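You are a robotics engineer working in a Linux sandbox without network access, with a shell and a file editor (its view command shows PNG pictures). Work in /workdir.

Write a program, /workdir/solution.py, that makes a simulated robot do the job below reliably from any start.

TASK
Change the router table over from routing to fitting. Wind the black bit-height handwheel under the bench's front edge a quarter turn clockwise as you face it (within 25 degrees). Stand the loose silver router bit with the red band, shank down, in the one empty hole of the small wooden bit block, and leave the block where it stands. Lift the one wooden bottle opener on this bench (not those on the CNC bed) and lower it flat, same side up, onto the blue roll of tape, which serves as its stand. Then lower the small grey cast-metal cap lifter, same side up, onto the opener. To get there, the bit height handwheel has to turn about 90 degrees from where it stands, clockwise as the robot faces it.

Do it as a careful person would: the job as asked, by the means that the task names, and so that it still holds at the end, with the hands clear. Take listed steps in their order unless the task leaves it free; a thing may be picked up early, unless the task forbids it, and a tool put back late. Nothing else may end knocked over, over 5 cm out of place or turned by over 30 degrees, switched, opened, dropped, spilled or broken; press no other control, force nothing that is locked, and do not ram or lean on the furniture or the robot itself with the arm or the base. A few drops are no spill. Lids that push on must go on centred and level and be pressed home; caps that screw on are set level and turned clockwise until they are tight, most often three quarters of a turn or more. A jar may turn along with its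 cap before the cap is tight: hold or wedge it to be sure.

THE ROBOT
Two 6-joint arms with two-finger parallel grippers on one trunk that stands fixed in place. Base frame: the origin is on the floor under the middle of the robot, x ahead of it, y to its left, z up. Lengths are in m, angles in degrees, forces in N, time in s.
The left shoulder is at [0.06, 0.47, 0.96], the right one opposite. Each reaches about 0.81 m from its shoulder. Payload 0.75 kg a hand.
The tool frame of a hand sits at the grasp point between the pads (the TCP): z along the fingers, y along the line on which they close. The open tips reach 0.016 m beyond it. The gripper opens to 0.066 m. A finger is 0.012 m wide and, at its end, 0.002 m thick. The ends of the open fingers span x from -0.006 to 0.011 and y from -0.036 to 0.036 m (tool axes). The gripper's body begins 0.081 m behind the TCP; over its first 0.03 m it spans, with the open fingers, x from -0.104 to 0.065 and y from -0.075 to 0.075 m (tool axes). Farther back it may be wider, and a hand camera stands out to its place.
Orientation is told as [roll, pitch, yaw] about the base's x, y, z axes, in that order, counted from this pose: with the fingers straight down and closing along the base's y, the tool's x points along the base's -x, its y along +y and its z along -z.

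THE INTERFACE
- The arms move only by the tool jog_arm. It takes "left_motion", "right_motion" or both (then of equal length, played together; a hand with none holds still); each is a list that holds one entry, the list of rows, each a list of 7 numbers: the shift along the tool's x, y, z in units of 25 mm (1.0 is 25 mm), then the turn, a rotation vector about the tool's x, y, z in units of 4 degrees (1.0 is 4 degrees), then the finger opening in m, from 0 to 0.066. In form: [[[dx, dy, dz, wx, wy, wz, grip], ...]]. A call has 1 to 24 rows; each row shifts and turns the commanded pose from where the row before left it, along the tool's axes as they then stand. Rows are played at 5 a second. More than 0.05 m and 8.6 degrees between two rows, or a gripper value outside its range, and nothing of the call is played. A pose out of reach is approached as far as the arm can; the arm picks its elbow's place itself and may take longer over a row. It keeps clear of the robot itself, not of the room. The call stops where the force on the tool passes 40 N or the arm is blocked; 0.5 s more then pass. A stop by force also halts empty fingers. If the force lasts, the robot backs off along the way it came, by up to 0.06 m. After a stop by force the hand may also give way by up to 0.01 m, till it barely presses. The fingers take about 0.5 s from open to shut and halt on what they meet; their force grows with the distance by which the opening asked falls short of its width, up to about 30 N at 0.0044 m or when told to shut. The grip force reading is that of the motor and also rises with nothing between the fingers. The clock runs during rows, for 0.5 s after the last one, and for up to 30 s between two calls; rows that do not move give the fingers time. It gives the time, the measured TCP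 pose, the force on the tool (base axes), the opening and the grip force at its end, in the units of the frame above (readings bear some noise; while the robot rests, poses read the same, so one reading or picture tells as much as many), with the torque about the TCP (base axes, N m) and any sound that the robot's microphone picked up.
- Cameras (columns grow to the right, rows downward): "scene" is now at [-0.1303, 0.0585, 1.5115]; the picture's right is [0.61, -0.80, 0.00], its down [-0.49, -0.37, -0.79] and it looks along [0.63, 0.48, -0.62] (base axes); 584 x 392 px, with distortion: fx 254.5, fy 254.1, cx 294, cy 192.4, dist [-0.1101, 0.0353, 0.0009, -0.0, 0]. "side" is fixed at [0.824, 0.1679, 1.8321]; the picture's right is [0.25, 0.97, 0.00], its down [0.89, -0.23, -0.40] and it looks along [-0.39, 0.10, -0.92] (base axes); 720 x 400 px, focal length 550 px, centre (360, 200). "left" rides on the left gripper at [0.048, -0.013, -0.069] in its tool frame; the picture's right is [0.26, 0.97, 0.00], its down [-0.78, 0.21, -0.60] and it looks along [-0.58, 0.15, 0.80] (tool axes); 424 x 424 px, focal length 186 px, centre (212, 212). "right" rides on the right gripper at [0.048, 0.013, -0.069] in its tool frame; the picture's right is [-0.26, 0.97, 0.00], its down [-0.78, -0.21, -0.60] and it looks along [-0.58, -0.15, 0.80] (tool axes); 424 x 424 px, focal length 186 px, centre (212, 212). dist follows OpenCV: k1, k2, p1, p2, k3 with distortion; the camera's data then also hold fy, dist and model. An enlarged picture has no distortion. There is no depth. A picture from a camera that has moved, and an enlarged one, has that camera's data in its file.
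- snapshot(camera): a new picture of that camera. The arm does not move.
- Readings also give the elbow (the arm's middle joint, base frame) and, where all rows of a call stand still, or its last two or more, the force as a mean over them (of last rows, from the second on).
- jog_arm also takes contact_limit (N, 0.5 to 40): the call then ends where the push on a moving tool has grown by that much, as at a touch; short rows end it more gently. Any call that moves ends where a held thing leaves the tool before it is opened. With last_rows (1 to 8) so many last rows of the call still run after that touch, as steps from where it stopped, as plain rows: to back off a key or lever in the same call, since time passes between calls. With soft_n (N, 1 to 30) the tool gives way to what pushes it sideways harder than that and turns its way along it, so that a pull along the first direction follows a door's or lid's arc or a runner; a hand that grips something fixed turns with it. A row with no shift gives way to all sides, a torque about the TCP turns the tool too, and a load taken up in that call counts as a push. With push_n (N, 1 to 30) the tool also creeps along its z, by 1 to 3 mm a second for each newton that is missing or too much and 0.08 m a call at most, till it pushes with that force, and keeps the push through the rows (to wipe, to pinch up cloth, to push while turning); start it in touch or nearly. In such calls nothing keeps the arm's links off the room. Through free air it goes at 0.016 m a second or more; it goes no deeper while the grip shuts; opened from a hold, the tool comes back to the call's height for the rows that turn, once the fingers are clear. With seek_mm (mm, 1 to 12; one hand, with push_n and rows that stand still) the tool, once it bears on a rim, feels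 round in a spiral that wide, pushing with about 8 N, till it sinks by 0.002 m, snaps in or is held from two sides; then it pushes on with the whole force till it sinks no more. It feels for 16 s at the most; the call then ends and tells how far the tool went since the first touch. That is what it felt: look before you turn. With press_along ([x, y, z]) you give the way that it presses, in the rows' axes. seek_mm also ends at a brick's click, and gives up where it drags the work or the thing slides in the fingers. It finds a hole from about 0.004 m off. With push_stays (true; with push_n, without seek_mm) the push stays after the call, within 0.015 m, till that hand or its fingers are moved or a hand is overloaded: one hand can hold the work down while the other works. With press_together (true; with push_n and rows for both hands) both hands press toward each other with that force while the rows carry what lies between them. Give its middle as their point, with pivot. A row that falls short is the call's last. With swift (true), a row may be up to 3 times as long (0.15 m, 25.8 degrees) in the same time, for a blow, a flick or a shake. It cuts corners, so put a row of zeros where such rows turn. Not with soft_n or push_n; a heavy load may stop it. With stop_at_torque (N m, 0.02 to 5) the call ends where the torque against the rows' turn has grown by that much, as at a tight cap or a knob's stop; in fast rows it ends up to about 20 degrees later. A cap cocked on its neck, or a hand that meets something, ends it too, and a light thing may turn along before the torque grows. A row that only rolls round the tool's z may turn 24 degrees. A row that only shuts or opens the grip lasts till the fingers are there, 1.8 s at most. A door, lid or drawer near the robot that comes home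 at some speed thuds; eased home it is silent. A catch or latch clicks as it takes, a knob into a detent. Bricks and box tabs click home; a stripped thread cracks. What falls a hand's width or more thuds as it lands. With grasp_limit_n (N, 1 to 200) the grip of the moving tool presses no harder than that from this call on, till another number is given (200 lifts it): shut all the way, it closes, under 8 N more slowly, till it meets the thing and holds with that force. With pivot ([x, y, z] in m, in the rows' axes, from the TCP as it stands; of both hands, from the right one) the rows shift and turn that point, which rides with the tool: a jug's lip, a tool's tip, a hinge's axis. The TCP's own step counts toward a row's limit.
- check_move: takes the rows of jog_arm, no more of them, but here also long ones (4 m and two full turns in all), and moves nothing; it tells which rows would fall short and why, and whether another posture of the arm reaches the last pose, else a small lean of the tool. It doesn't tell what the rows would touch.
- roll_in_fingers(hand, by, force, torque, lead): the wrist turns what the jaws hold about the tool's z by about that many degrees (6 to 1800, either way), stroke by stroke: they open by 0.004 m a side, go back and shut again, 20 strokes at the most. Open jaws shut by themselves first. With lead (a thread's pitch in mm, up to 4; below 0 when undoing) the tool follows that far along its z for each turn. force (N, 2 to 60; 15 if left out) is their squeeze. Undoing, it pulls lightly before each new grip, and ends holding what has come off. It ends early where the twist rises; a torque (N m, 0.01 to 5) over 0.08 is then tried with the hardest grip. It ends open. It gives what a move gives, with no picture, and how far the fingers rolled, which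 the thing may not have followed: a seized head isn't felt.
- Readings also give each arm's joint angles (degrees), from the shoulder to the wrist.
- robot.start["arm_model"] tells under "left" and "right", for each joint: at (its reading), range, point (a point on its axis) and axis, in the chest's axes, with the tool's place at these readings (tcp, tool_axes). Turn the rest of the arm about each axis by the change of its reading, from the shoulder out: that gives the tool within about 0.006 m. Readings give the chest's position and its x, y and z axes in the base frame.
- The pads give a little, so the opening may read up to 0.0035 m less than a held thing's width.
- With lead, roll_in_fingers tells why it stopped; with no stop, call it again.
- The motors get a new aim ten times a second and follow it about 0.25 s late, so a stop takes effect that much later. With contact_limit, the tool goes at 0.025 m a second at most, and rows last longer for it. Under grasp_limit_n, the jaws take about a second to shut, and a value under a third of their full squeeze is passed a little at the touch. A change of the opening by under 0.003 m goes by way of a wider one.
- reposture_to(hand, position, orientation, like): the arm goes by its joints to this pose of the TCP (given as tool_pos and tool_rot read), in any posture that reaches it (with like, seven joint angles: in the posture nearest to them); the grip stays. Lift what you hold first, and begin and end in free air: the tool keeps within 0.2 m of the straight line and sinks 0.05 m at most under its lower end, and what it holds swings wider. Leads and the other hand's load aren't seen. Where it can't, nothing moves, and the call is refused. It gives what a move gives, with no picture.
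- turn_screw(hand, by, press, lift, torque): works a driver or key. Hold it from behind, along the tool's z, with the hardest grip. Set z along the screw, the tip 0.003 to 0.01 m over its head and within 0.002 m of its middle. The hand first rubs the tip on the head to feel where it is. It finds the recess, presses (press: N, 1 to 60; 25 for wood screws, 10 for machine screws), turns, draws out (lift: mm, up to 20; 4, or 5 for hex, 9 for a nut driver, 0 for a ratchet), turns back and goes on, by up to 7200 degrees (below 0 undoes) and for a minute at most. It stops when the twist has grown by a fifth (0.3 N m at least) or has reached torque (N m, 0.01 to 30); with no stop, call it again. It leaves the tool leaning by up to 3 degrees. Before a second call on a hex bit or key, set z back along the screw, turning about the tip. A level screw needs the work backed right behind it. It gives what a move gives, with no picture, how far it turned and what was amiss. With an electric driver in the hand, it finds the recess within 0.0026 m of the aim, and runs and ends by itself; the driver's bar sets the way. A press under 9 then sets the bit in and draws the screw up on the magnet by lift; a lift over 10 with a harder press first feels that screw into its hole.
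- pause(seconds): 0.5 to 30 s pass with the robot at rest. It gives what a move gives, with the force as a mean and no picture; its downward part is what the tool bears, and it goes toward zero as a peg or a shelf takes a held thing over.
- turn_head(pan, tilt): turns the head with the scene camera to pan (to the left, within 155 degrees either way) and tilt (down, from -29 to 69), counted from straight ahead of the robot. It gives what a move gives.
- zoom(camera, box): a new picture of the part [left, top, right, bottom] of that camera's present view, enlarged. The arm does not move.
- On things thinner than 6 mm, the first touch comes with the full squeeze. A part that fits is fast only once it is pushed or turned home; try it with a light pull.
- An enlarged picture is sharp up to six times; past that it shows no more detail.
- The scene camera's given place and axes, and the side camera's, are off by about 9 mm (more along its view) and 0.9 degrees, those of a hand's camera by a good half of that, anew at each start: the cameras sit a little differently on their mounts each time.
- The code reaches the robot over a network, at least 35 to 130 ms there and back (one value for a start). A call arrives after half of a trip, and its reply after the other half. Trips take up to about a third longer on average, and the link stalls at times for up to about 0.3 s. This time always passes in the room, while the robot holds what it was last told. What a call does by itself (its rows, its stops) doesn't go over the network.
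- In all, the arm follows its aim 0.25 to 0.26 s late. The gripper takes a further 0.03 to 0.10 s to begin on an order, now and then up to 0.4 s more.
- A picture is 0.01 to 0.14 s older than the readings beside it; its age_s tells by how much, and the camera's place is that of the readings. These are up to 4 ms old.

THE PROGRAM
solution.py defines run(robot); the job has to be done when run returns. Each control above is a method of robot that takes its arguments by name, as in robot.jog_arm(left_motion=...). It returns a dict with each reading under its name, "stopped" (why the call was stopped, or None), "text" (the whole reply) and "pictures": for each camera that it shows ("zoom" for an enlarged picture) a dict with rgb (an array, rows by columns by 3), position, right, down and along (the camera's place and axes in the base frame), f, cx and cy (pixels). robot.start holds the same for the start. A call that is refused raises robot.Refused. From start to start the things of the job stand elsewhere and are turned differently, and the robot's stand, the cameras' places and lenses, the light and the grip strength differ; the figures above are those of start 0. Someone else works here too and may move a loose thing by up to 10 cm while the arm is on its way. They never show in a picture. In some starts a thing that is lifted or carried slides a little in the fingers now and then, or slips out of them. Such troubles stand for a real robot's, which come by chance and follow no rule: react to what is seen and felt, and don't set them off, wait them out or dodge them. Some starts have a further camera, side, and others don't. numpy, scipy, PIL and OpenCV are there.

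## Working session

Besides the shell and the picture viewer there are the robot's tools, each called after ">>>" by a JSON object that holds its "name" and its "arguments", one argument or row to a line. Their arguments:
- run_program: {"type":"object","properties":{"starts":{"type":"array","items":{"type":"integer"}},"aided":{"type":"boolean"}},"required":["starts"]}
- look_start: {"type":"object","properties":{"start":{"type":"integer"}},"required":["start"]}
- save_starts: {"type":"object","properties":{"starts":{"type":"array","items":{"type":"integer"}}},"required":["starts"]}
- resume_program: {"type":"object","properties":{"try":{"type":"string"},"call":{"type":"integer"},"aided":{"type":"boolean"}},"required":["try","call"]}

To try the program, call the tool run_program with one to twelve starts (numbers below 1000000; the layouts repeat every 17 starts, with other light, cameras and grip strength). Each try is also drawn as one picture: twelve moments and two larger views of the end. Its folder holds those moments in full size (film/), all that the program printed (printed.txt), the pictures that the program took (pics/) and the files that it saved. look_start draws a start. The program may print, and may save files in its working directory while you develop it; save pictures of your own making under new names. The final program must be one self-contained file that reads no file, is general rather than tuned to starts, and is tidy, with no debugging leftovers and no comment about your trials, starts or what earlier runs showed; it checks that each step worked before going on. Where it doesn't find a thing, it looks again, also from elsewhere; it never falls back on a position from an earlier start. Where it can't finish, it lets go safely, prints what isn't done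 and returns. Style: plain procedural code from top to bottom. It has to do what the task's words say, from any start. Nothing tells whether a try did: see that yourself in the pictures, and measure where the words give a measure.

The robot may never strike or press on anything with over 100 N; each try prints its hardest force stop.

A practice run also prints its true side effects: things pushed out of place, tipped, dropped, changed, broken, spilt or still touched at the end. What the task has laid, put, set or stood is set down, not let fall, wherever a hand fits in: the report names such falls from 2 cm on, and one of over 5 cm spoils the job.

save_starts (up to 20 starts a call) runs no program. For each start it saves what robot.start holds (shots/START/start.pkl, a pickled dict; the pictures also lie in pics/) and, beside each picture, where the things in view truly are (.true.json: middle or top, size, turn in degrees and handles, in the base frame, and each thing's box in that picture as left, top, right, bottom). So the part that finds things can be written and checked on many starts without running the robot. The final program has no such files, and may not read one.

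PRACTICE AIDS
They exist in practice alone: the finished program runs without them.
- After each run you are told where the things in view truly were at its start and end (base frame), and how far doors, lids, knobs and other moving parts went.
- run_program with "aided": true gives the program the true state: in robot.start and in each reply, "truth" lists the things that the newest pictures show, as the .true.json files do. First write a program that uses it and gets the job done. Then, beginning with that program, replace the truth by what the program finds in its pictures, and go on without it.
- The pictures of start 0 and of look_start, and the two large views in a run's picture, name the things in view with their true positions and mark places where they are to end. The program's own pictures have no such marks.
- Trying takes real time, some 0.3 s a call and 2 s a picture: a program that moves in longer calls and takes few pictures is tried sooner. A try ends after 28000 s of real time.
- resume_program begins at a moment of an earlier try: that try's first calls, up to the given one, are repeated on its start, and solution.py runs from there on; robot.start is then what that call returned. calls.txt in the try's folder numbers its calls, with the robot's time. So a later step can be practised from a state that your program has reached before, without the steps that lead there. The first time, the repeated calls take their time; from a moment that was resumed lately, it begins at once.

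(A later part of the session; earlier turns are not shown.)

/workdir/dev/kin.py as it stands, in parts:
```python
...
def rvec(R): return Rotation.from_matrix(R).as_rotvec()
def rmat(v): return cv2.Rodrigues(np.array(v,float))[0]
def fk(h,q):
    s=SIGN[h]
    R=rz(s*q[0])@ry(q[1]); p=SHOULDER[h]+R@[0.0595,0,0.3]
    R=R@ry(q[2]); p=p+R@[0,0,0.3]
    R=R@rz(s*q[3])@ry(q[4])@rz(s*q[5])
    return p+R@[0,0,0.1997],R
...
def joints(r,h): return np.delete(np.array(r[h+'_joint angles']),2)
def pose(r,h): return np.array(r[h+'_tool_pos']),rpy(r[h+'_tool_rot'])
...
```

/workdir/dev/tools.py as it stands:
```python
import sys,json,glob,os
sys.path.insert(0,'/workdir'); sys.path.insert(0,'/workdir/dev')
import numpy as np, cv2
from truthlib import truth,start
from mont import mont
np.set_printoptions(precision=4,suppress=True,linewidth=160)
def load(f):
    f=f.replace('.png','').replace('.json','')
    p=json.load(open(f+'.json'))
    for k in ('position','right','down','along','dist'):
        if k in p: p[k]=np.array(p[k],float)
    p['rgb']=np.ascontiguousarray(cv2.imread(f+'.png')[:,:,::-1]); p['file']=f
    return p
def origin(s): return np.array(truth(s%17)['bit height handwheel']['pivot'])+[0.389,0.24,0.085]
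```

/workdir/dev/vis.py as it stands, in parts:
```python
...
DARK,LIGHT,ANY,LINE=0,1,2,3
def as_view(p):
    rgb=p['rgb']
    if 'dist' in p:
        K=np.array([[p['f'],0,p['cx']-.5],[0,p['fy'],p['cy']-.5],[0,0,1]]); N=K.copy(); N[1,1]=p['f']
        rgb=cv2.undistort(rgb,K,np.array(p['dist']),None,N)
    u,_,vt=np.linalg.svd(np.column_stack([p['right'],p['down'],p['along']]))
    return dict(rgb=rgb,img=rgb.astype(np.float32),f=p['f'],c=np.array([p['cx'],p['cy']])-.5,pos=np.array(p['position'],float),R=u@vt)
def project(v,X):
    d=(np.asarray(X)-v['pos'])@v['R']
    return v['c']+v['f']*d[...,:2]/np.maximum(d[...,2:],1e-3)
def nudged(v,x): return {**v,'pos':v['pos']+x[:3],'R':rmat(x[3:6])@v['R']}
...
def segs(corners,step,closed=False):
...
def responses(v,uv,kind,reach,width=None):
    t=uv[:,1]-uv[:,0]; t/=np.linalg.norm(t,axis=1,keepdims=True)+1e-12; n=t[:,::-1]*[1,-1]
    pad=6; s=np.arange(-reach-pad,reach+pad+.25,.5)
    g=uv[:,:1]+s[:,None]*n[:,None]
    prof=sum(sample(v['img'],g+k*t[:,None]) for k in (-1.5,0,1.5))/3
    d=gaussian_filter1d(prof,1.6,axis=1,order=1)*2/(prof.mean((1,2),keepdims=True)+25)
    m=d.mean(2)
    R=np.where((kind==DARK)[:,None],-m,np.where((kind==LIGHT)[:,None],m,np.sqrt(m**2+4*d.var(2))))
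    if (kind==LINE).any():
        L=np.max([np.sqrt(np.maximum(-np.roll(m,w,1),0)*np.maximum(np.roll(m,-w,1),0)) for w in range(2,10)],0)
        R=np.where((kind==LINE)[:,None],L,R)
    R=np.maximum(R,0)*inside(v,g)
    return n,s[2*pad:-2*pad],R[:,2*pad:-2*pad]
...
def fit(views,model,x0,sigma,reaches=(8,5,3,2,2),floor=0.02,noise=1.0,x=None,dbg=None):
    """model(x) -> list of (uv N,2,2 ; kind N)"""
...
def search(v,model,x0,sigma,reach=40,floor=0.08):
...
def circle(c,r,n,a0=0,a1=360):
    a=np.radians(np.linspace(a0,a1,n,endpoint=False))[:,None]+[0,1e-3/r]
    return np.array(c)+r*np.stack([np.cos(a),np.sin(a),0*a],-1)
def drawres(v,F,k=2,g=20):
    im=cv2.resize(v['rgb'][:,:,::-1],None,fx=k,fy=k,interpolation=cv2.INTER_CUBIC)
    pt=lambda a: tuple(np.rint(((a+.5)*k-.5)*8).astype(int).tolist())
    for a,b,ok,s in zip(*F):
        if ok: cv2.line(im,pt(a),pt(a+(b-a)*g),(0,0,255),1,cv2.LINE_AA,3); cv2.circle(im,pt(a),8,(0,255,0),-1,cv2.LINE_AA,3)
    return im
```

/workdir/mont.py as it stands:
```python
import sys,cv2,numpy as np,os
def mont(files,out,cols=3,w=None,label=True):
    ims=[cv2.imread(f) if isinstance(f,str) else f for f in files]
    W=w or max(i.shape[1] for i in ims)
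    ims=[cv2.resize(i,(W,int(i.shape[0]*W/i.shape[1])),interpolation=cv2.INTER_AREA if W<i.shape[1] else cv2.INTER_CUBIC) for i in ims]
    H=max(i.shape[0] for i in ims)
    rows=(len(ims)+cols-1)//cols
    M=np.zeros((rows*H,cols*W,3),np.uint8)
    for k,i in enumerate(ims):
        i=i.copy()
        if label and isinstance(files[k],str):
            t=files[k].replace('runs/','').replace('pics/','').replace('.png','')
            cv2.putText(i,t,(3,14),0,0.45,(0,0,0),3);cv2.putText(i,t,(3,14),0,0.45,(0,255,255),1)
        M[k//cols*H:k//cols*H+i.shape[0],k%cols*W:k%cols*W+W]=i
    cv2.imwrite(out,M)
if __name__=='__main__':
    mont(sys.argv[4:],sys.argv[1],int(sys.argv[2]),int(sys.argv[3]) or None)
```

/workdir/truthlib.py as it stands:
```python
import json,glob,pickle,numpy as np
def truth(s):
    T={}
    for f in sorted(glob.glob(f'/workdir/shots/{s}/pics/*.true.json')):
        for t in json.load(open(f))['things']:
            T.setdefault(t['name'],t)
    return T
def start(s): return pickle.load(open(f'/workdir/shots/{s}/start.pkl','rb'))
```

View /workdir/v/a.png

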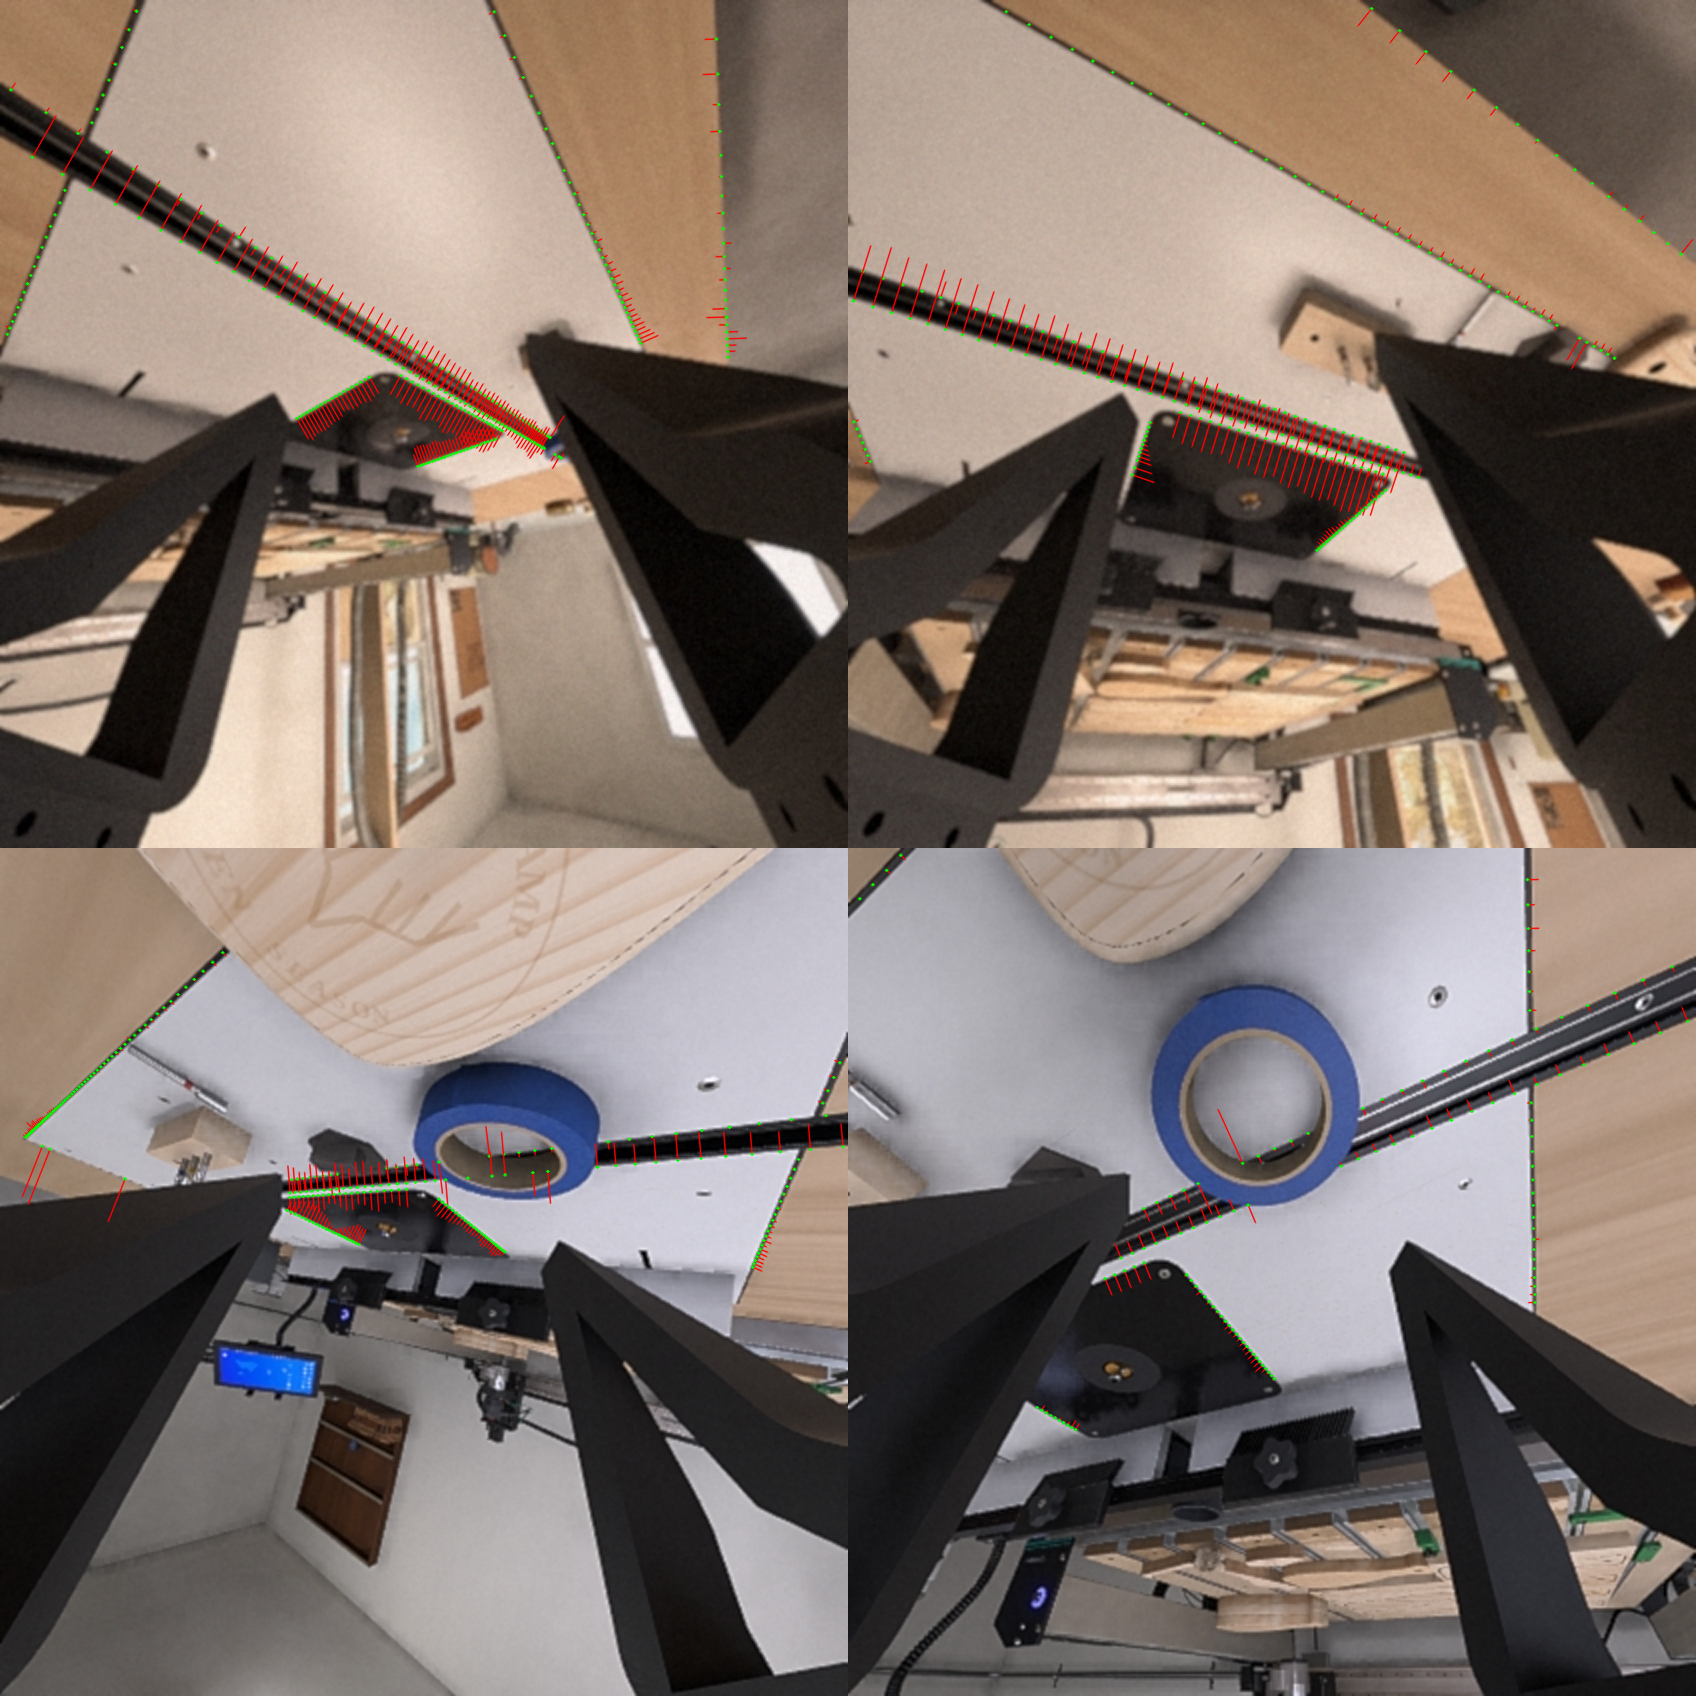

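```bash
cd /workdir; python3 - <<'E'
s=open('dev/vis.py').read()
s=s.replace("img=rgb.astype(np.float32)","img=(rgb.astype(np.float32)/255)**2.2")
s=s.replace("order=1)*2/(prof.mean((1,2),keepdims=True)+25)","order=1)/(prof.mean((1,2),keepdims=True)+0.01)")
open('dev/vis.py','w').write(s)
E
python3 dev/h1.py > v/h1.txt; python3 dev/h4.py; sed -i "s/for mode in (.*):/for mode in ('','g','T','Tg','Tgs','Tgsd','Tgk','TLg'):/" dev/h3.py; python3 dev/h3.py
```

```text
2 right [ 0.001  -0.1733 -0.5218 -0.0001 -0.0058] [-0.0009  0.0029 -2.095  -0.0001  0.0072] [0.0009 0.0571 0.5152 0.0001 0.0018] 0.09174037330305775
2 left [-0.0032  0.7766 -2.8136 -0.0002 -0.0041] [ 0.0067 -0.0519  4.8462 -0.0023 -0.0179] [0.0007 0.0815 0.4838 0.0002 0.0017] 0.09638640542193094
3 right [-0.0049 -0.429  -2.082   0.0001  0.0018] [0.0021 0.0851 0.1244 0.0001 0.0003] [0.0008 0.0553 0.3873 0.0001 0.001 ] 0.0687827443744948
3 left [ 0.0033 -0.0423 -0.2533 -0.0001 -0.0011] [ 0.0029 -0.2774 -0.8543  0.0001  0.0063] [0.0006 0.0715 0.4479 0.0001 0.0019] 0.07145033437226961
14 right [0.0058 0.3465 0.997  0.0001 0.0046] [-0.0053 -0.0144 -3.2217 -0.      0.0091] [0.0008 0.0653 0.3853 0.0001 0.0011] 0.0751599554468711
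14 left [ 0.0108 -0.1568  2.2572  0.0002 -0.0026] [ 0.0027  0.1293 -1.6396 -0.0002  0.006 ] [0.0007 0.0675 0.4484 0.0001 0.0019] 0.07685483556645357
2 right       0.83 [0.4 0.4 1.1] [0.1  0.19 0.06]
2 right g     0.79 [0.5 0.5 0.8] [0.08 0.18 0.06]
2 right T     0.58 [0.5 0.9 0.9] [0.09 0.14 0.07]
2 right Tg    0.53 [0.4 1.  0.7] [0.09 0.13 0.06]
2 right Tgs   0.56 [0.4 1.  0.7] [0.08 0.13 0.06]
2 right Tgsd  0.56 [0.4 0.9 0.7] [0.09 0.13 0.07]
2 right Tgk   0.54 [0.4 0.9 0.7] [0.09 0.15 0.07]
2 right TLg   0.53 [0.4 0.5 0.8] [0.09 0.17 0.06]
2 left       0.67 [0.7 1.3 1.3] [0.08 0.23 0.06]
2 left g     0.65 [0.7 1.2 1.3] [0.06 0.23 0.06]
2 left T     0.66 [0.5 1.2 1.1] [0.06 0.22 0.1 ]
2 left Tg    0.65 [0.4 1.  1.1] [0.07 0.2  0.08]
2 left Tgs   0.61 [0.4 1.  1.1] [0.06 0.21 0.08]
2 left Tgsd  0.60 [0.4 0.9 0.9] [0.06 0.21 0.08]
2 left Tgk   0.69 [0.4 1.  1.1] [0.07 0.21 0.08]
2 left TLg   0.62 [0.4 0.7 1.1] [0.08 0.22 0.08]
3 right       0.50 [0.6 0.6 0.3] [0.11 0.11 0.05]
3 right g     0.50 [0.6 0.6 0.2] [0.1  0.09 0.05]
3 right T     0.41 [0.4 0.5 0.3] [0.09 0.06 0.04]
3 right Tg    0.38 [0.4 0.5 0.2] [0.06 0.05 0.04]
3 right Tgs   0.45 [0.4 0.5 0.3] [0.07 0.04 0.04]
3 right Tgsd  0.39 [0.4 0.5 0.3] [0.06 0.04 0.03]
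3 right Tgk   0.38 [0.4 0.5 0.3] [0.07 0.04 0.04]
3 right TLg   0.33 [0.3 0.4 0.2] [0.06 0.07 0.04]
3 left       1.31 [1.3 1.2 1.2] [0.12 0.26 0.06]
3 left g     1.13 [1.5 1.7 0.8] [0.13 0.16 0.06]
3 left T     0.56 [0.4 0.5 0.6] [0.08 0.1  0.06]
3 left Tg    0.56 [0.4 0.6 0.6] [0.08 0.13 0.06]
3 left Tgs   0.49 [0.4 0.6 0.6] [0.08 0.11 0.05]
3 left Tgsd  0.51 [0.4 0.5 0.6] [0.06 0.13 0.05]
3 left Tgk   0.46 [0.4 0.6 0.5] [0.06 0.15 0.05]
3 left TLg   0.46 [0.3 0.5 0.7] [0.06 0.14 0.06]
14 right       0.93 [0.7 0.9 1.1] [0.08 0.11 0.07]
14 right g     0.76 [0.4 1.  0.6] [0.07 0.09 0.09]
14 right T     0.38 [0.3 0.4 0.4] [0.06 0.08 0.04]
14 right Tg    0.35 [0.4 0.4 0.4] [0.06 0.08 0.05]
14 right Tgs   0.35 [0.4 0.4 0.4] [0.06 0.08 0.06]
14 right Tgsd  0.39 [0.3 0.3 0.4] [0.05 0.08 0.04]
14 right Tgk   0.39 [0.3 0.4 0.4] [0.06 0.1  0.06]
14 right TLg   0.34 [0.3 0.4 0.3] [0.06 0.07 0.04]
14 left       1.36 [0.9 1.3 2.4] [0.12 0.14 0.13]
14 left g     1.28 [1.2 1.2 1.2] [0.15 0.21 0.11]
14 left T     0.69 [0.6 0.9 0.9] [0.12 0.11 0.07]
14 left Tg    0.72 [0.6 0.9 0.8] [0.12 0.09 0.06]
14 left Tgs   0.72 [0.6 0.9 0.8] [0.12 0.1  0.06]
14 left Tgsd  0.68 [0.7 0.9 0.9] [0.1  0.13 0.06]
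14 left Tgk   0.58 [0.5 0.7 0.9] [0.12 0.13 0.1 ]
14 left TLg   0.56 [0.3 0.5 0.9] [0.09 0.15 0.06]
```

```bash
cd /workdir; cat > dev/f1.py <<'E'
from tools import *
from vis import *
import pickle,kin
def tool_view(p,r,h):
    v=as_view(p); t,R=kin.pose(r,h); return {**v,'pos':R.T@(v['pos']-t),'R':R.T@v['R']}
g0=np.array([0.0075,-0.0025,0.0,0.016,0.0015,0.36,0.36,0.08,0.36])
gs=np.array([.002,.002,.002,.002,.001,.1,.1,.05,.1])
def fingers(g,w):
    xa,xb,y0,z,t,sa,sb,sy,so=g; S=[];K=[]
    A=np.array([xa,w/2+y0,z]);B=np.array([xb,w/2+y0,z]);C=A+[0,t,0]
    do=np.array([sa,so,-1]);di=np.array([-sb,sy,-1])
    E=np.concatenate([segs([C+do*.03,C+do*.001],-25),segs([A-[.001,0,0],B+[.001,0,0]],-8),segs([B+di*.001,B+di*.05],-35)])
    return np.concatenate([E,E*[1,-1,1]]),np.r_[[DARK]*len(E),[LIGHT]*len(E)]
if __name__=='__main__':
  cams=[]
  for s in (2,3,14):
    log=pickle.load(open(f'runs/006_start{s}/log.pkl','rb'))
    for h in ('right','left'):
        L=[e for e in log if e['h']==h and e['kind']=='eye'][:2]
        cams.append([(tool_view(e[k],e['r'],h),e['r'][h+'_grip_width']) for e in L for k in ('hand','hz')])
        print(h,cams[-1][0][0]['pos'],rvec(cams[-1][0][0]['R']),[w for v,w in cams[-1]])
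  for s in range(20):
    r=start(s)
    for h in ('right','left'): cams.append([(tool_view(r['pictures'][h],r,h),r[h+'_grip_width'])])
  for k in (0,1): print('mount',np.mean([c[0][0]['pos'] for c in cams[k::2]],0)*1e3,np.mean([rvec(c[0][0]['R']) for c in cams[k::2]],0))
  sg=[.004]*3+[.006]*3; X=[];good=[]
  for c in cams:
    def model(x): return [(project(nudged(v,x),fingers(g0,w)[0]),fingers(g0,w)[1]) for v,w in c]
    x=search(c[0][0],lambda x:model(x)[:1],np.zeros(6),[.005]*3+[.02]*3,reach=60)
    x,q,C=fit([v for v,w in c],model,np.zeros(6),sg,x=x,reaches=(12,8,5))
    X.append(x)
  cams=cams[:6]+cams[6:]; n=len(cams)
  def model(x,idx): 
    return [(project(nudged(v,x[9+6*i:15+6*i]),F[0]),F[1]) for i,j in enumerate(idx) for v,w in cams[j] for F in [fingers(x[:9],w)]]
  idx=range(6); d={}; vs=[v for j in idx for v,w in cams[j]]
  x,q,C=fit(vs,lambda x:model(x,idx),np.r_[g0,np.zeros(36)],np.r_[gs,sg*6],x=np.r_[g0,np.ravel(X[:6])],reaches=(15,10,8,5,3,2,2),dbg=d,noise=.5)
  print(q,x[:9],np.sqrt(np.diag(C))[:9]); print(x[9:].reshape(-1,6)*[1e3,1e3,1e3,57.3,57.3,57.3]); print(np.median(abs(d['res'][d['ok']])))
  mont([drawres(v,F,1,20) for v,F in list(zip(vs,d['F']))[:16]],'v/a.png',4)
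  g1=x[:9]; Y=[]
  for c in cams[6:]:
    def model(x): return [(project(nudged(v,x),fingers(g1,w)[0]),fingers(g1,w)[1]) for v,w in c]
    x=search(c[0][0],model,np.zeros(6),[.005]*3+[.01]*3,reach=60)
    x,q,C=fit([v for v,w in c],model,np.zeros(6),[.005]*3+[.02]*3,x=x,noise=.5); Y.append(np.r_[x*[1e3,1e3,1e3,57.3,57.3,57.3],q])
  Y=np.array(Y); print(np.round(Y[:,6],2))
  for k in (0,1): Z=Y[k::2]; Z=Z[Z[:,6]>.6]; print(len(Z),Z.mean(0),Z.std(0))
E
time python3 dev/f1.py
```

```text
right [ 0.0477  0.0121 -0.0693] [-0.448  -0.583   1.7591] [0.066, 0.066, 0.0399, 0.0399]
left [ 0.0492 -0.0127 -0.0687] [-0.5419 -0.4164  1.2647] [0.066, 0.066, 0.0399, 0.0399]
right [ 0.0474  0.0132 -0.0691] [-0.4463 -0.5845  1.7576] [0.0661, 0.0661, 0.0399, 0.0399]
left [ 0.047  -0.0135 -0.0693] [-0.5451 -0.419   1.2621] [0.0661, 0.0661, 0.0399, 0.0399]
right [ 0.0476  0.0135 -0.0689] [-0.4487 -0.5838  1.7596] [0.066, 0.066, 0.04, 0.04]
left [ 0.0469 -0.0127 -0.0694] [-0.5461 -0.4177  1.2653] [0.066, 0.066, 0.04, 0.04]
mount [ 47.6346  12.4832 -68.394 ] [-0.448  -0.5824  1.7591]
mount [ 47.753  -12.4751 -69.383 ] [-0.5438 -0.4184  1.2641]
0.8353776630083926 [ 0.0074 -0.0024 -0.0001  0.0165  0.0021  0.209   0.3566  0.1001  0.4259] [0.0011 0.0011 0.     0.0013 0.0001 0.0039 0.004  0.0012 0.0075]
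[[ -0.3803   7.9159   1.1509   0.6      0.4338  -0.0423]
 [  5.2485  -3.2514  -7.2717  -0.1212  -0.102   -0.1757]
 [  1.3454   7.035  -10.2036  -0.3003  -0.0186   0.3993]
 [ -2.2986   4.5792   4.8587  -0.3626   0.3417  -0.219 ]
 [ -3.554    0.3584   1.1499   0.0002  -0.154    0.0191]
 [ -0.3063   1.9849   8.2672   0.2365  -0.2761   0.329 ]]
0.13922955147728958
[0.86 0.94 0.93 0.95 0.97 0.99 0.96 0.91 0.96 0.93 0.95 0.92 0.96 0.91 0.93 0.9  0.99 0.92 0.96 1.   0.98 0.98 0.91 0.94 0.85 0.96 0.88 0.94 0.96 0.89 0.95
 0.96 0.92 0.85 0.99 0.94 0.87 0.94 0.98 0.95]
20 [-1.1658  1.3916 -1.3122  0.1629 -0.2202  0.094   0.9364] [5.9337 3.9801 6.3989 0.31   0.2552 0.3607 0.0409]
20 [-1.5188 -0.3658  2.4259 -0.1706 -0.2915 -0.1582  0.9368] [3.8501 3.2986 5.5793 0.2508 0.2513 0.2834 0.0335]
real	0m7.509s
user	0m12.114s
sys	0m0.616s
```

View /workdir/v/a.png

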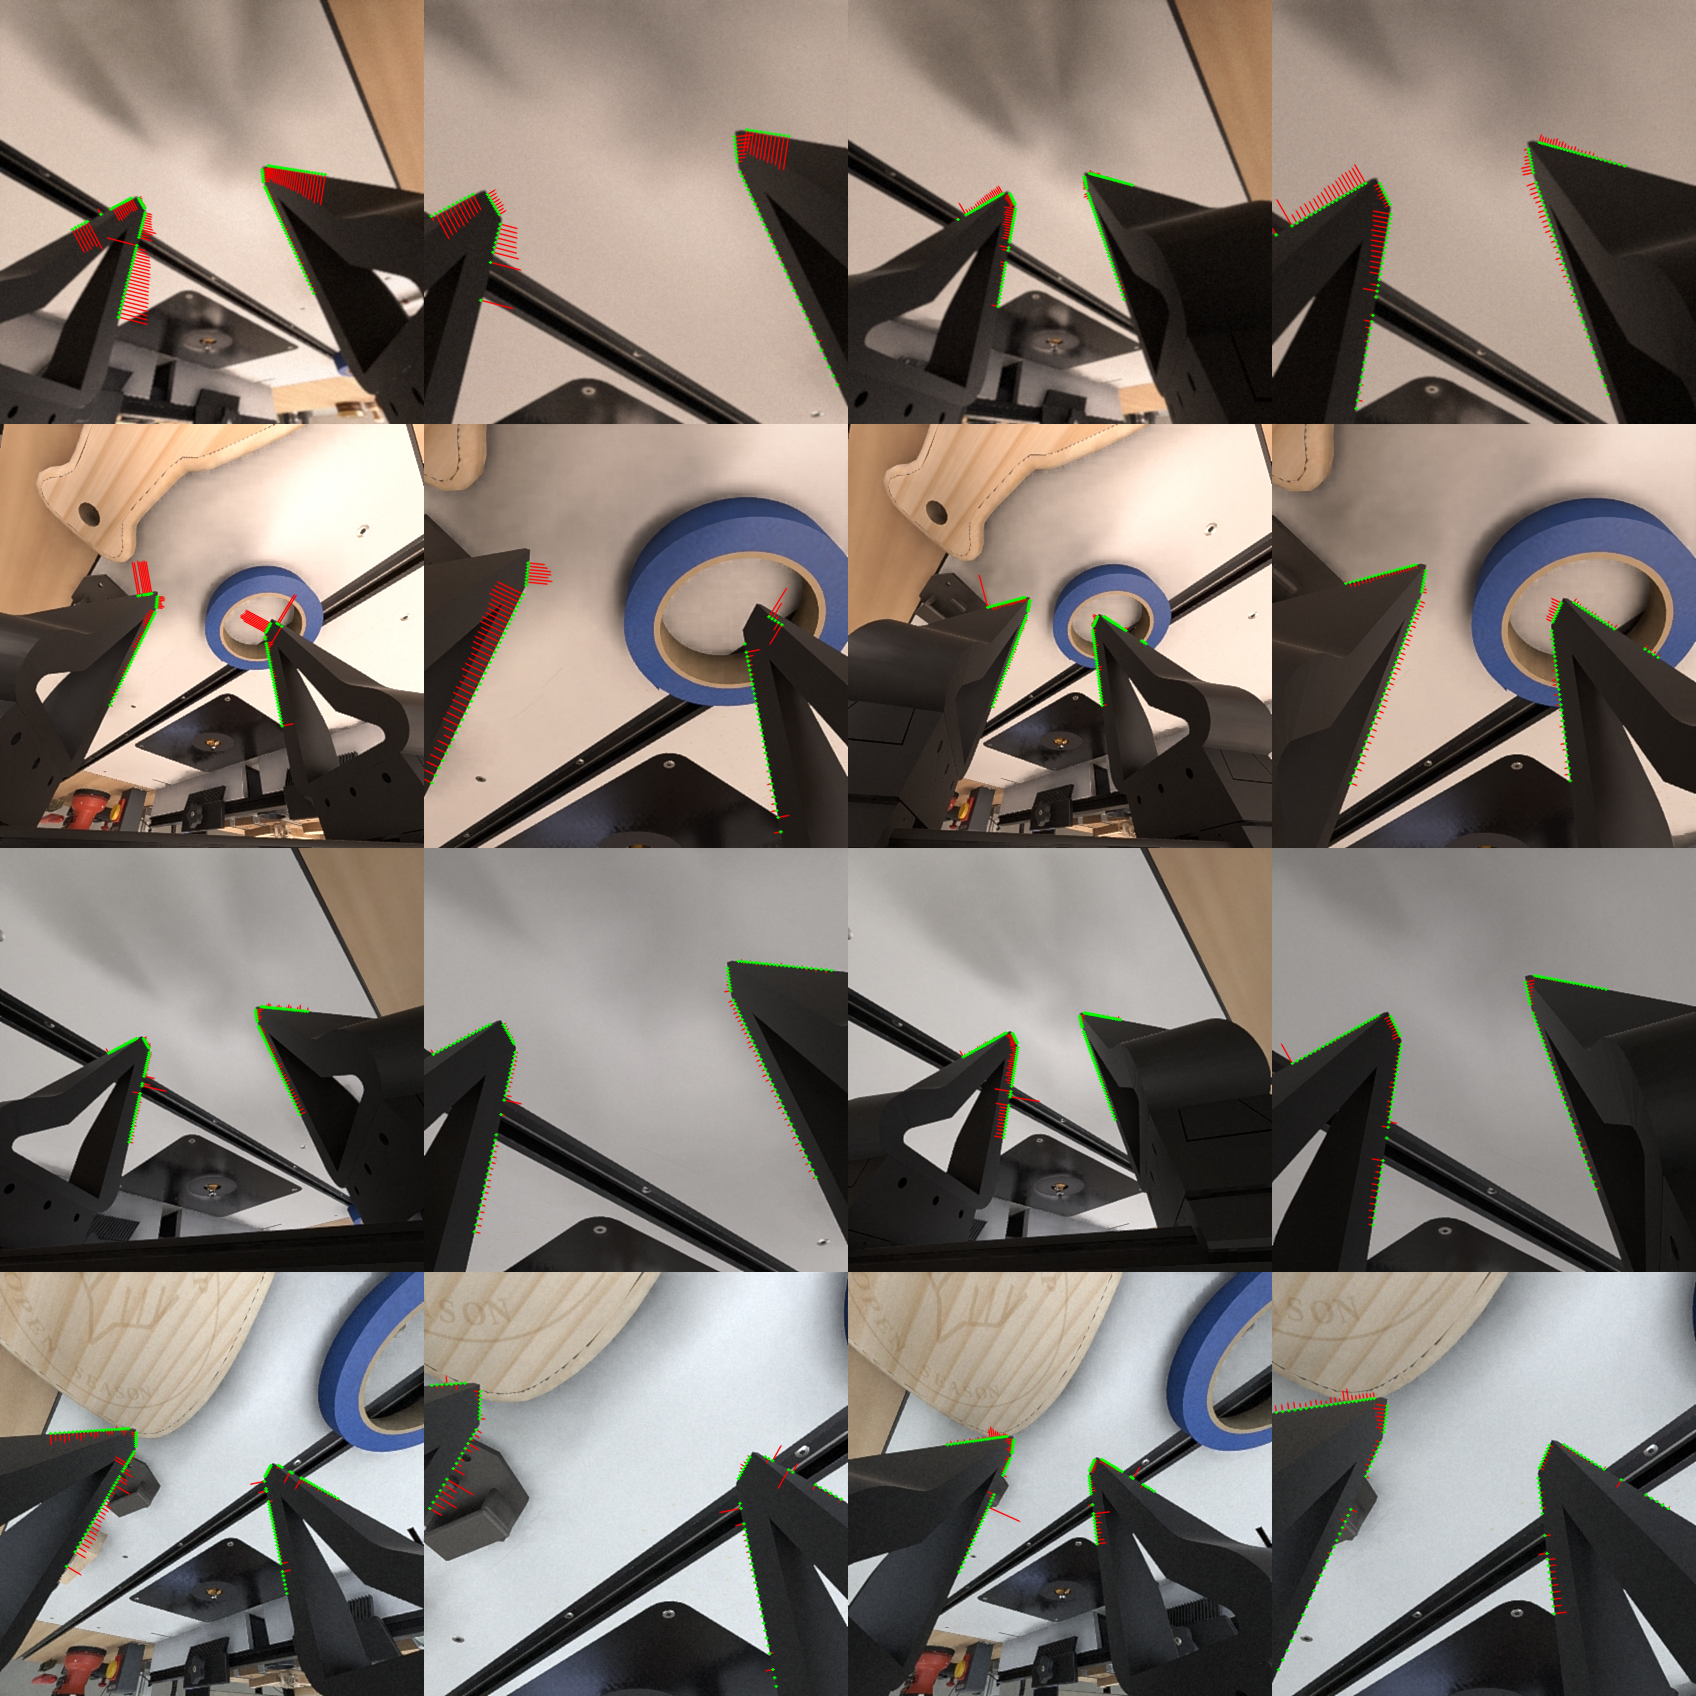

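```bash
cd /workdir; cat > dev/t.py <<'E'
from f1 import *
for h in ('right','left'):
  A=[]
  for s in range(20):
    r=start(s); v=tool_view(r['pictures'][h],r,h); A.append(np.r_[v['pos']*1e3,rvec(v['R'])])
  print(np.array(A)[:8]); print(np.mean(A,0),np.std(A,0))
  for s in (2,3,14):
    log=pickle.load(open(f'runs/006_start{s}/log.pkl','rb'))
    A=[np.r_[v['pos']*1e3,rvec(v['R'])] for e in log if e['h']==h for v in [tool_view(e['hand'],e['r'],h)]]
    print(s,np.mean(A,0),np.std(A,0)); print(np.array(A)[:3])
    print([np.round((e['hand']['position']-e['hz']['position'])*1e3,1) for e in log if e['h']==h and 'hz' in e])
    print('fk', np.std([kin.fk(h,kin.joints(e['r'],h))[0]-kin.pose(e['r'],h)[0] for e in log if e['h']==h],0)*1e3)
E
python3 dev/t.py
```

```text
[[ 46.82    12.24   -68.7834  -0.4477  -0.583    1.7589]
 [ 47.2012  11.7397 -68.8613  -0.4491  -0.5824   1.7599]
 [ 46.9399  12.4205 -68.725   -0.4487  -0.5838   1.7589]
 [ 47.8795  13.38   -69.1042  -0.4498  -0.5843   1.7572]
 [ 46.8021  12.4789 -68.9287  -0.4489  -0.5811   1.7584]
 [ 48.1194  11.902  -69.0172  -0.4471  -0.5842   1.7595]
 [ 47.3606  12.2591 -68.9079  -0.4475  -0.5835   1.7592]
 [ 48.3021  11.6588 -68.9287  -0.4501  -0.5809   1.7578]]
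[ 47.644   12.4199 -68.2882  -0.4481  -0.5822   1.7591] [1.6874 0.7039 2.0449 0.0012 0.0013 0.0011]
2 [ 47.7612  12.0353 -68.9615  -0.4484  -0.5832   1.7591] [0.3442 0.251  0.2444 0.0007 0.0007 0.0004]
[[ 47.6645  12.057  -69.3458  -0.448   -0.583    1.7591]
 [ 48.1137  11.7512 -69.1077  -0.4481  -0.5831   1.7593]
 [ 47.8364  11.8108 -68.9747  -0.4475  -0.5831   1.7593]]
[array([0., 0., 0.]), array([0., 0., 0.]), array([0., 0., 0.])]
fk [0.1955 0.2763 0.3417]
3 [ 47.5781  13.1254 -69.0089  -0.4481  -0.5832   1.7571] [0.304  0.1997 0.2125 0.0012 0.0009 0.0005]
[[ 47.422   13.2029 -69.0931  -0.4463  -0.5845   1.7576]
 [ 47.4151  12.9269 -69.3011  -0.4463  -0.5828   1.7577]
 [ 47.4317  13.1468 -68.9989  -0.4466  -0.5839   1.7572]]
[array([-0.1,  0. ,  0. ]), array([ 0. , -0.1,  0. ]), array([0., 0., 0.])]
fk [0.1989 0.2195 0.3446]
14 [ 48.001   13.3721 -69.0877  -0.4496  -0.5834   1.7589] [0.3784 0.1785 0.291  0.0009 0.0009 0.0008]
[[ 47.6289  13.4556 -68.859   -0.4487  -0.5838   1.7596]
 [ 47.5788  13.3691 -68.8596  -0.449   -0.5834   1.7585]
 [ 47.628   13.4568 -68.959   -0.4493  -0.584    1.7579]]
[array([ 0. , -0.1,  0. ]), array([0., 0., 0.]), array([-0.2,  0. ,  0. ])]
fk [0.1826 0.2705 0.3391]
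[[ 48.6859 -11.663  -69.2982  -0.542   -0.4206   1.264 ]
 [ 47.9854 -10.7942 -69.4635  -0.544   -0.4188   1.2649]
 [ 48.4644 -11.3567 -69.4861  -0.544   -0.4201   1.2632]
 [ 48.1638 -13.473  -69.4937  -0.5427  -0.4194   1.2627]
 [ 48.984  -11.496  -69.2627  -0.5444  -0.4178   1.264 ]
 [ 47.2855 -11.4942 -69.4745  -0.5426  -0.4194   1.2647]
 [ 48.1863 -11.5984 -69.4648  -0.543   -0.4193   1.2656]
 [ 47.0407 -12.0198 -69.1185  -0.5439  -0.4168   1.263 ]]
[ 47.7624 -12.398  -69.4239  -0.5437  -0.4185   1.2642] [0.8335 1.094  0.182  0.001  0.001  0.001 ]
2 [ 48.5336 -12.1386 -69.8235  -0.5444  -0.419    1.2645] [0.3201 0.4271 0.3681 0.0008 0.0008 0.0004]
[[ 49.181  -12.7439 -68.7102  -0.5419  -0.4164   1.2647]
 [ 48.8059 -12.6709 -69.6136  -0.5451  -0.4183   1.2647]
 [ 48.8059 -12.6709 -69.6136  -0.5447  -0.4181   1.2649]]
[array([ 0.1, -0.2,  1.1]), array([0., 0., 0.]), array([0., 0., 0.])]
fk [0.2711 0.3231 0.3867]
3 [ 47.6892 -13.5595 -69.4596  -0.5451  -0.4193   1.2626] [0.4134 0.2032 0.3323 0.001  0.0006 0.0007]
[[ 46.9549 -13.5255 -69.2532  -0.5451  -0.419    1.2621]
 [ 47.0916 -13.5616 -69.2531  -0.546   -0.4197   1.2626]
 [ 47.1068 -13.5991 -69.6353  -0.5454  -0.4188   1.263 ]]
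[array([0., 0., 0.]), array([0., 0., 0.]), array([0., 0., 0.])]
fk [0.1741 0.2769 0.317 ]
14 [ 46.9928 -13.4264 -69.0634  -0.5449  -0.4187   1.2648] [0.4119 0.4658 0.3644 0.0006 0.001  0.0006]
[[ 46.9353 -12.6983 -69.3683  -0.5461  -0.4177   1.2653]
 [ 46.4802 -12.7216 -69.5211  -0.5443  -0.4174   1.2654]
 [ 46.2814 -12.9126 -69.5208  -0.5446  -0.4178   1.2643]]
[array([0., 0., 0.]), array([0., 0., 0.]), array([0., 0., 0.])]
fk [0.2452 0.2613 0.3034]
```

```bash
cd /workdir; python3 - <<'E'
s=open('dev/f1.py').read()
s=s.replace("t,R=kin.pose(r,h); return {**v,'pos':R.T@(v['pos']-t),'R':R.T@v['R']}","return {**v,'pos':MOUNT[h][0],'R':MOUNT[h][1]}")
s=s.replace("def tool_view","MOUNT={'right':(np.array([.0477,.0125,-.069]),rmat([-0.4484,-0.583,1.7588])),'left':(np.array([.0477,-.0125,-.069]),rmat([-0.5442,-0.4186,1.264]))}\ndef tool_view")
s=s.replace("  g1=x[:9]; Y=[]","  pickle.dump(x,open('dev/eye.pkl','wb')); g1=x[:9]; Y=[]")
open('dev/f1.py','w').write(s)
E
python3 dev/f1.py | tail -14
cat > dev/f2.py <<'E'
from f1 import *
from h1 import P,K
D=pickle.load(open('dev/hand.pkl','rb')); X=pickle.load(open('dev/eye.pkl','rb')); g=X[:9]; X=X[9:].reshape(-1,6); i=0; ims=[]
for s in (2,3,14):
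    O=origin(s); log=pickle.load(open(f'runs/006_start{s}/log.pkl','rb'))
    fs=sorted(glob.glob(f'runs/006_start{s}/pics/*zoom.png'))[:4]; cx={}
    for cam,ff in (('sc',fs[:2]),('sd',fs[2:])):
        vs=[as_view(load(f)) for f in ff]
        def model(x): return [(project(nudged(v,x),P+O),K) for v in vs]
        sg=[.006]*3+[.01]*3
        x=search(vs[0],lambda x:model(x)[:1],np.zeros(6),sg,reach=50)
        cx[cam],q,C=fit(vs,model,np.zeros(6),sg,x=x,noise=.3); print(s,cam,q,cx[cam])
    for h in ('right','left'):
        L=[e for e in log if e['h']==h and e['kind']=='pose']
        mp=MOUNT[h][0]+X[i,:3]; mR=rmat(X[i,3:])@MOUNT[h][1]; i+=1
        for e,o in zip(L,D[s,h]):
            o['TR']=o['tR']@mR.T; o['Tp']=o['tp']-o['TR']@mp
            o['RR']=o['cR']@MOUNT[h][1].T; o['Rp']=o['cp']-o['RR']@MOUNT[h][0]
        for e,o in list(zip(L,D[s,h]))[2:5]:
            for cam in ('sc','sd'):
                v=nudged(as_view(e[cam]),cx[cam]); F=fingers(g,.066)[0][:,0]@o['TR'].T+o['Tp']; uv=project(v,F); c=project(v,o['Tp'])
                k=300/(v['f']*0.1/np.linalg.norm(o['Tp']-v['pos']))
                im=cv2.warpAffine((255*(v['rgb'][:,:,::-1]/255)**.6).astype(np.uint8),np.array([[k,0,150-k*c[0]],[0,k,150-k*c[1]]]),(300,300),flags=cv2.INTER_CUBIC)
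                for u in ((uv-c)*k+150)[::2]: cv2.circle(im,tuple(np.rint(u*8).astype(int).tolist()),4,(0,255,0),-1,cv2.LINE_AA,3)
                ims.append(im)
mont(ims,'v/a.png',6); pickle.dump(D,open('dev/hand2.pkl','wb'))
E
python3 dev/f2.py
```

```text
mount [ 47.7  12.5 -69. ] [-0.4484 -0.583   1.7588]
mount [ 47.7 -12.5 -69. ] [-0.5442 -0.4186  1.264 ]
0.9115558424790188 [ 0.0074 -0.0025  0.      0.0169  0.0022  0.2038  0.3578  0.1005  0.4369] [0.0011 0.0011 0.     0.0013 0.0001 0.0037 0.0037 0.0011 0.0068]
[[  0.6407   6.8522   1.0966   0.3923   0.1057  -0.2459]
 [  6.8576  -3.1145  -8.3222  -0.084   -0.1576   0.1293]
 [  1.039    7.542  -10.3749  -0.221    0.1045   0.2973]
 [ -2.9323   3.3066   4.7885  -0.4865   0.2729  -0.3444]
 [ -3.6517   1.2935   1.3901  -0.0048  -0.1482   0.0057]
 [ -1.3011   1.2078   7.887   -0.0321  -0.2766   0.0818]]
0.07586118806166375
[0.86 0.94 0.93 0.95 0.97 0.99 0.96 0.92 0.96 0.93 0.95 0.92 0.95 0.91 0.93 0.9  0.99 0.92 0.96 1.   0.98 0.99 0.91 0.94 0.85 0.97 0.89 0.94 0.96 0.9  0.95
 0.96 0.92 0.85 0.99 0.94 0.88 0.94 0.98 0.95]
20 [-1.2416  1.3    -0.4972  0.1261 -0.1144  0.0682  0.9371] [4.9164 3.9238 5.4067 0.2985 0.2321 0.352  0.0406]
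20 [-1.4749 -0.2565  2.1171 -0.1446 -0.1979 -0.1222  0.9382] [4.0117 2.8895 5.6512 0.2422 0.2546 0.2792 0.0342]
2 sc 0.9311424100156495 [ 0.0044  0.0003  0.0082  0.0102 -0.0043  0.0152]
2 sd 0.9463806970509383 [-0.0059 -0.0033  0.001   0.0004 -0.0052  0.0039]
3 sc 0.9072847682119205 [ 0.0008 -0.0023 -0.0045  0.0094  0.0007 -0.0068]
3 sd 0.9622926093514329 [ 0.006  -0.001   0.0051  0.0047  0.0106 -0.0008]
14 sc 0.9352941176470588 [-0.002   0.0006  0.0027 -0.0132  0.0156  0.0098]
14 sd 0.9677938808373591 [-0.0044 -0.0006 -0.0081 -0.0002  0.0035  0.0088]
```

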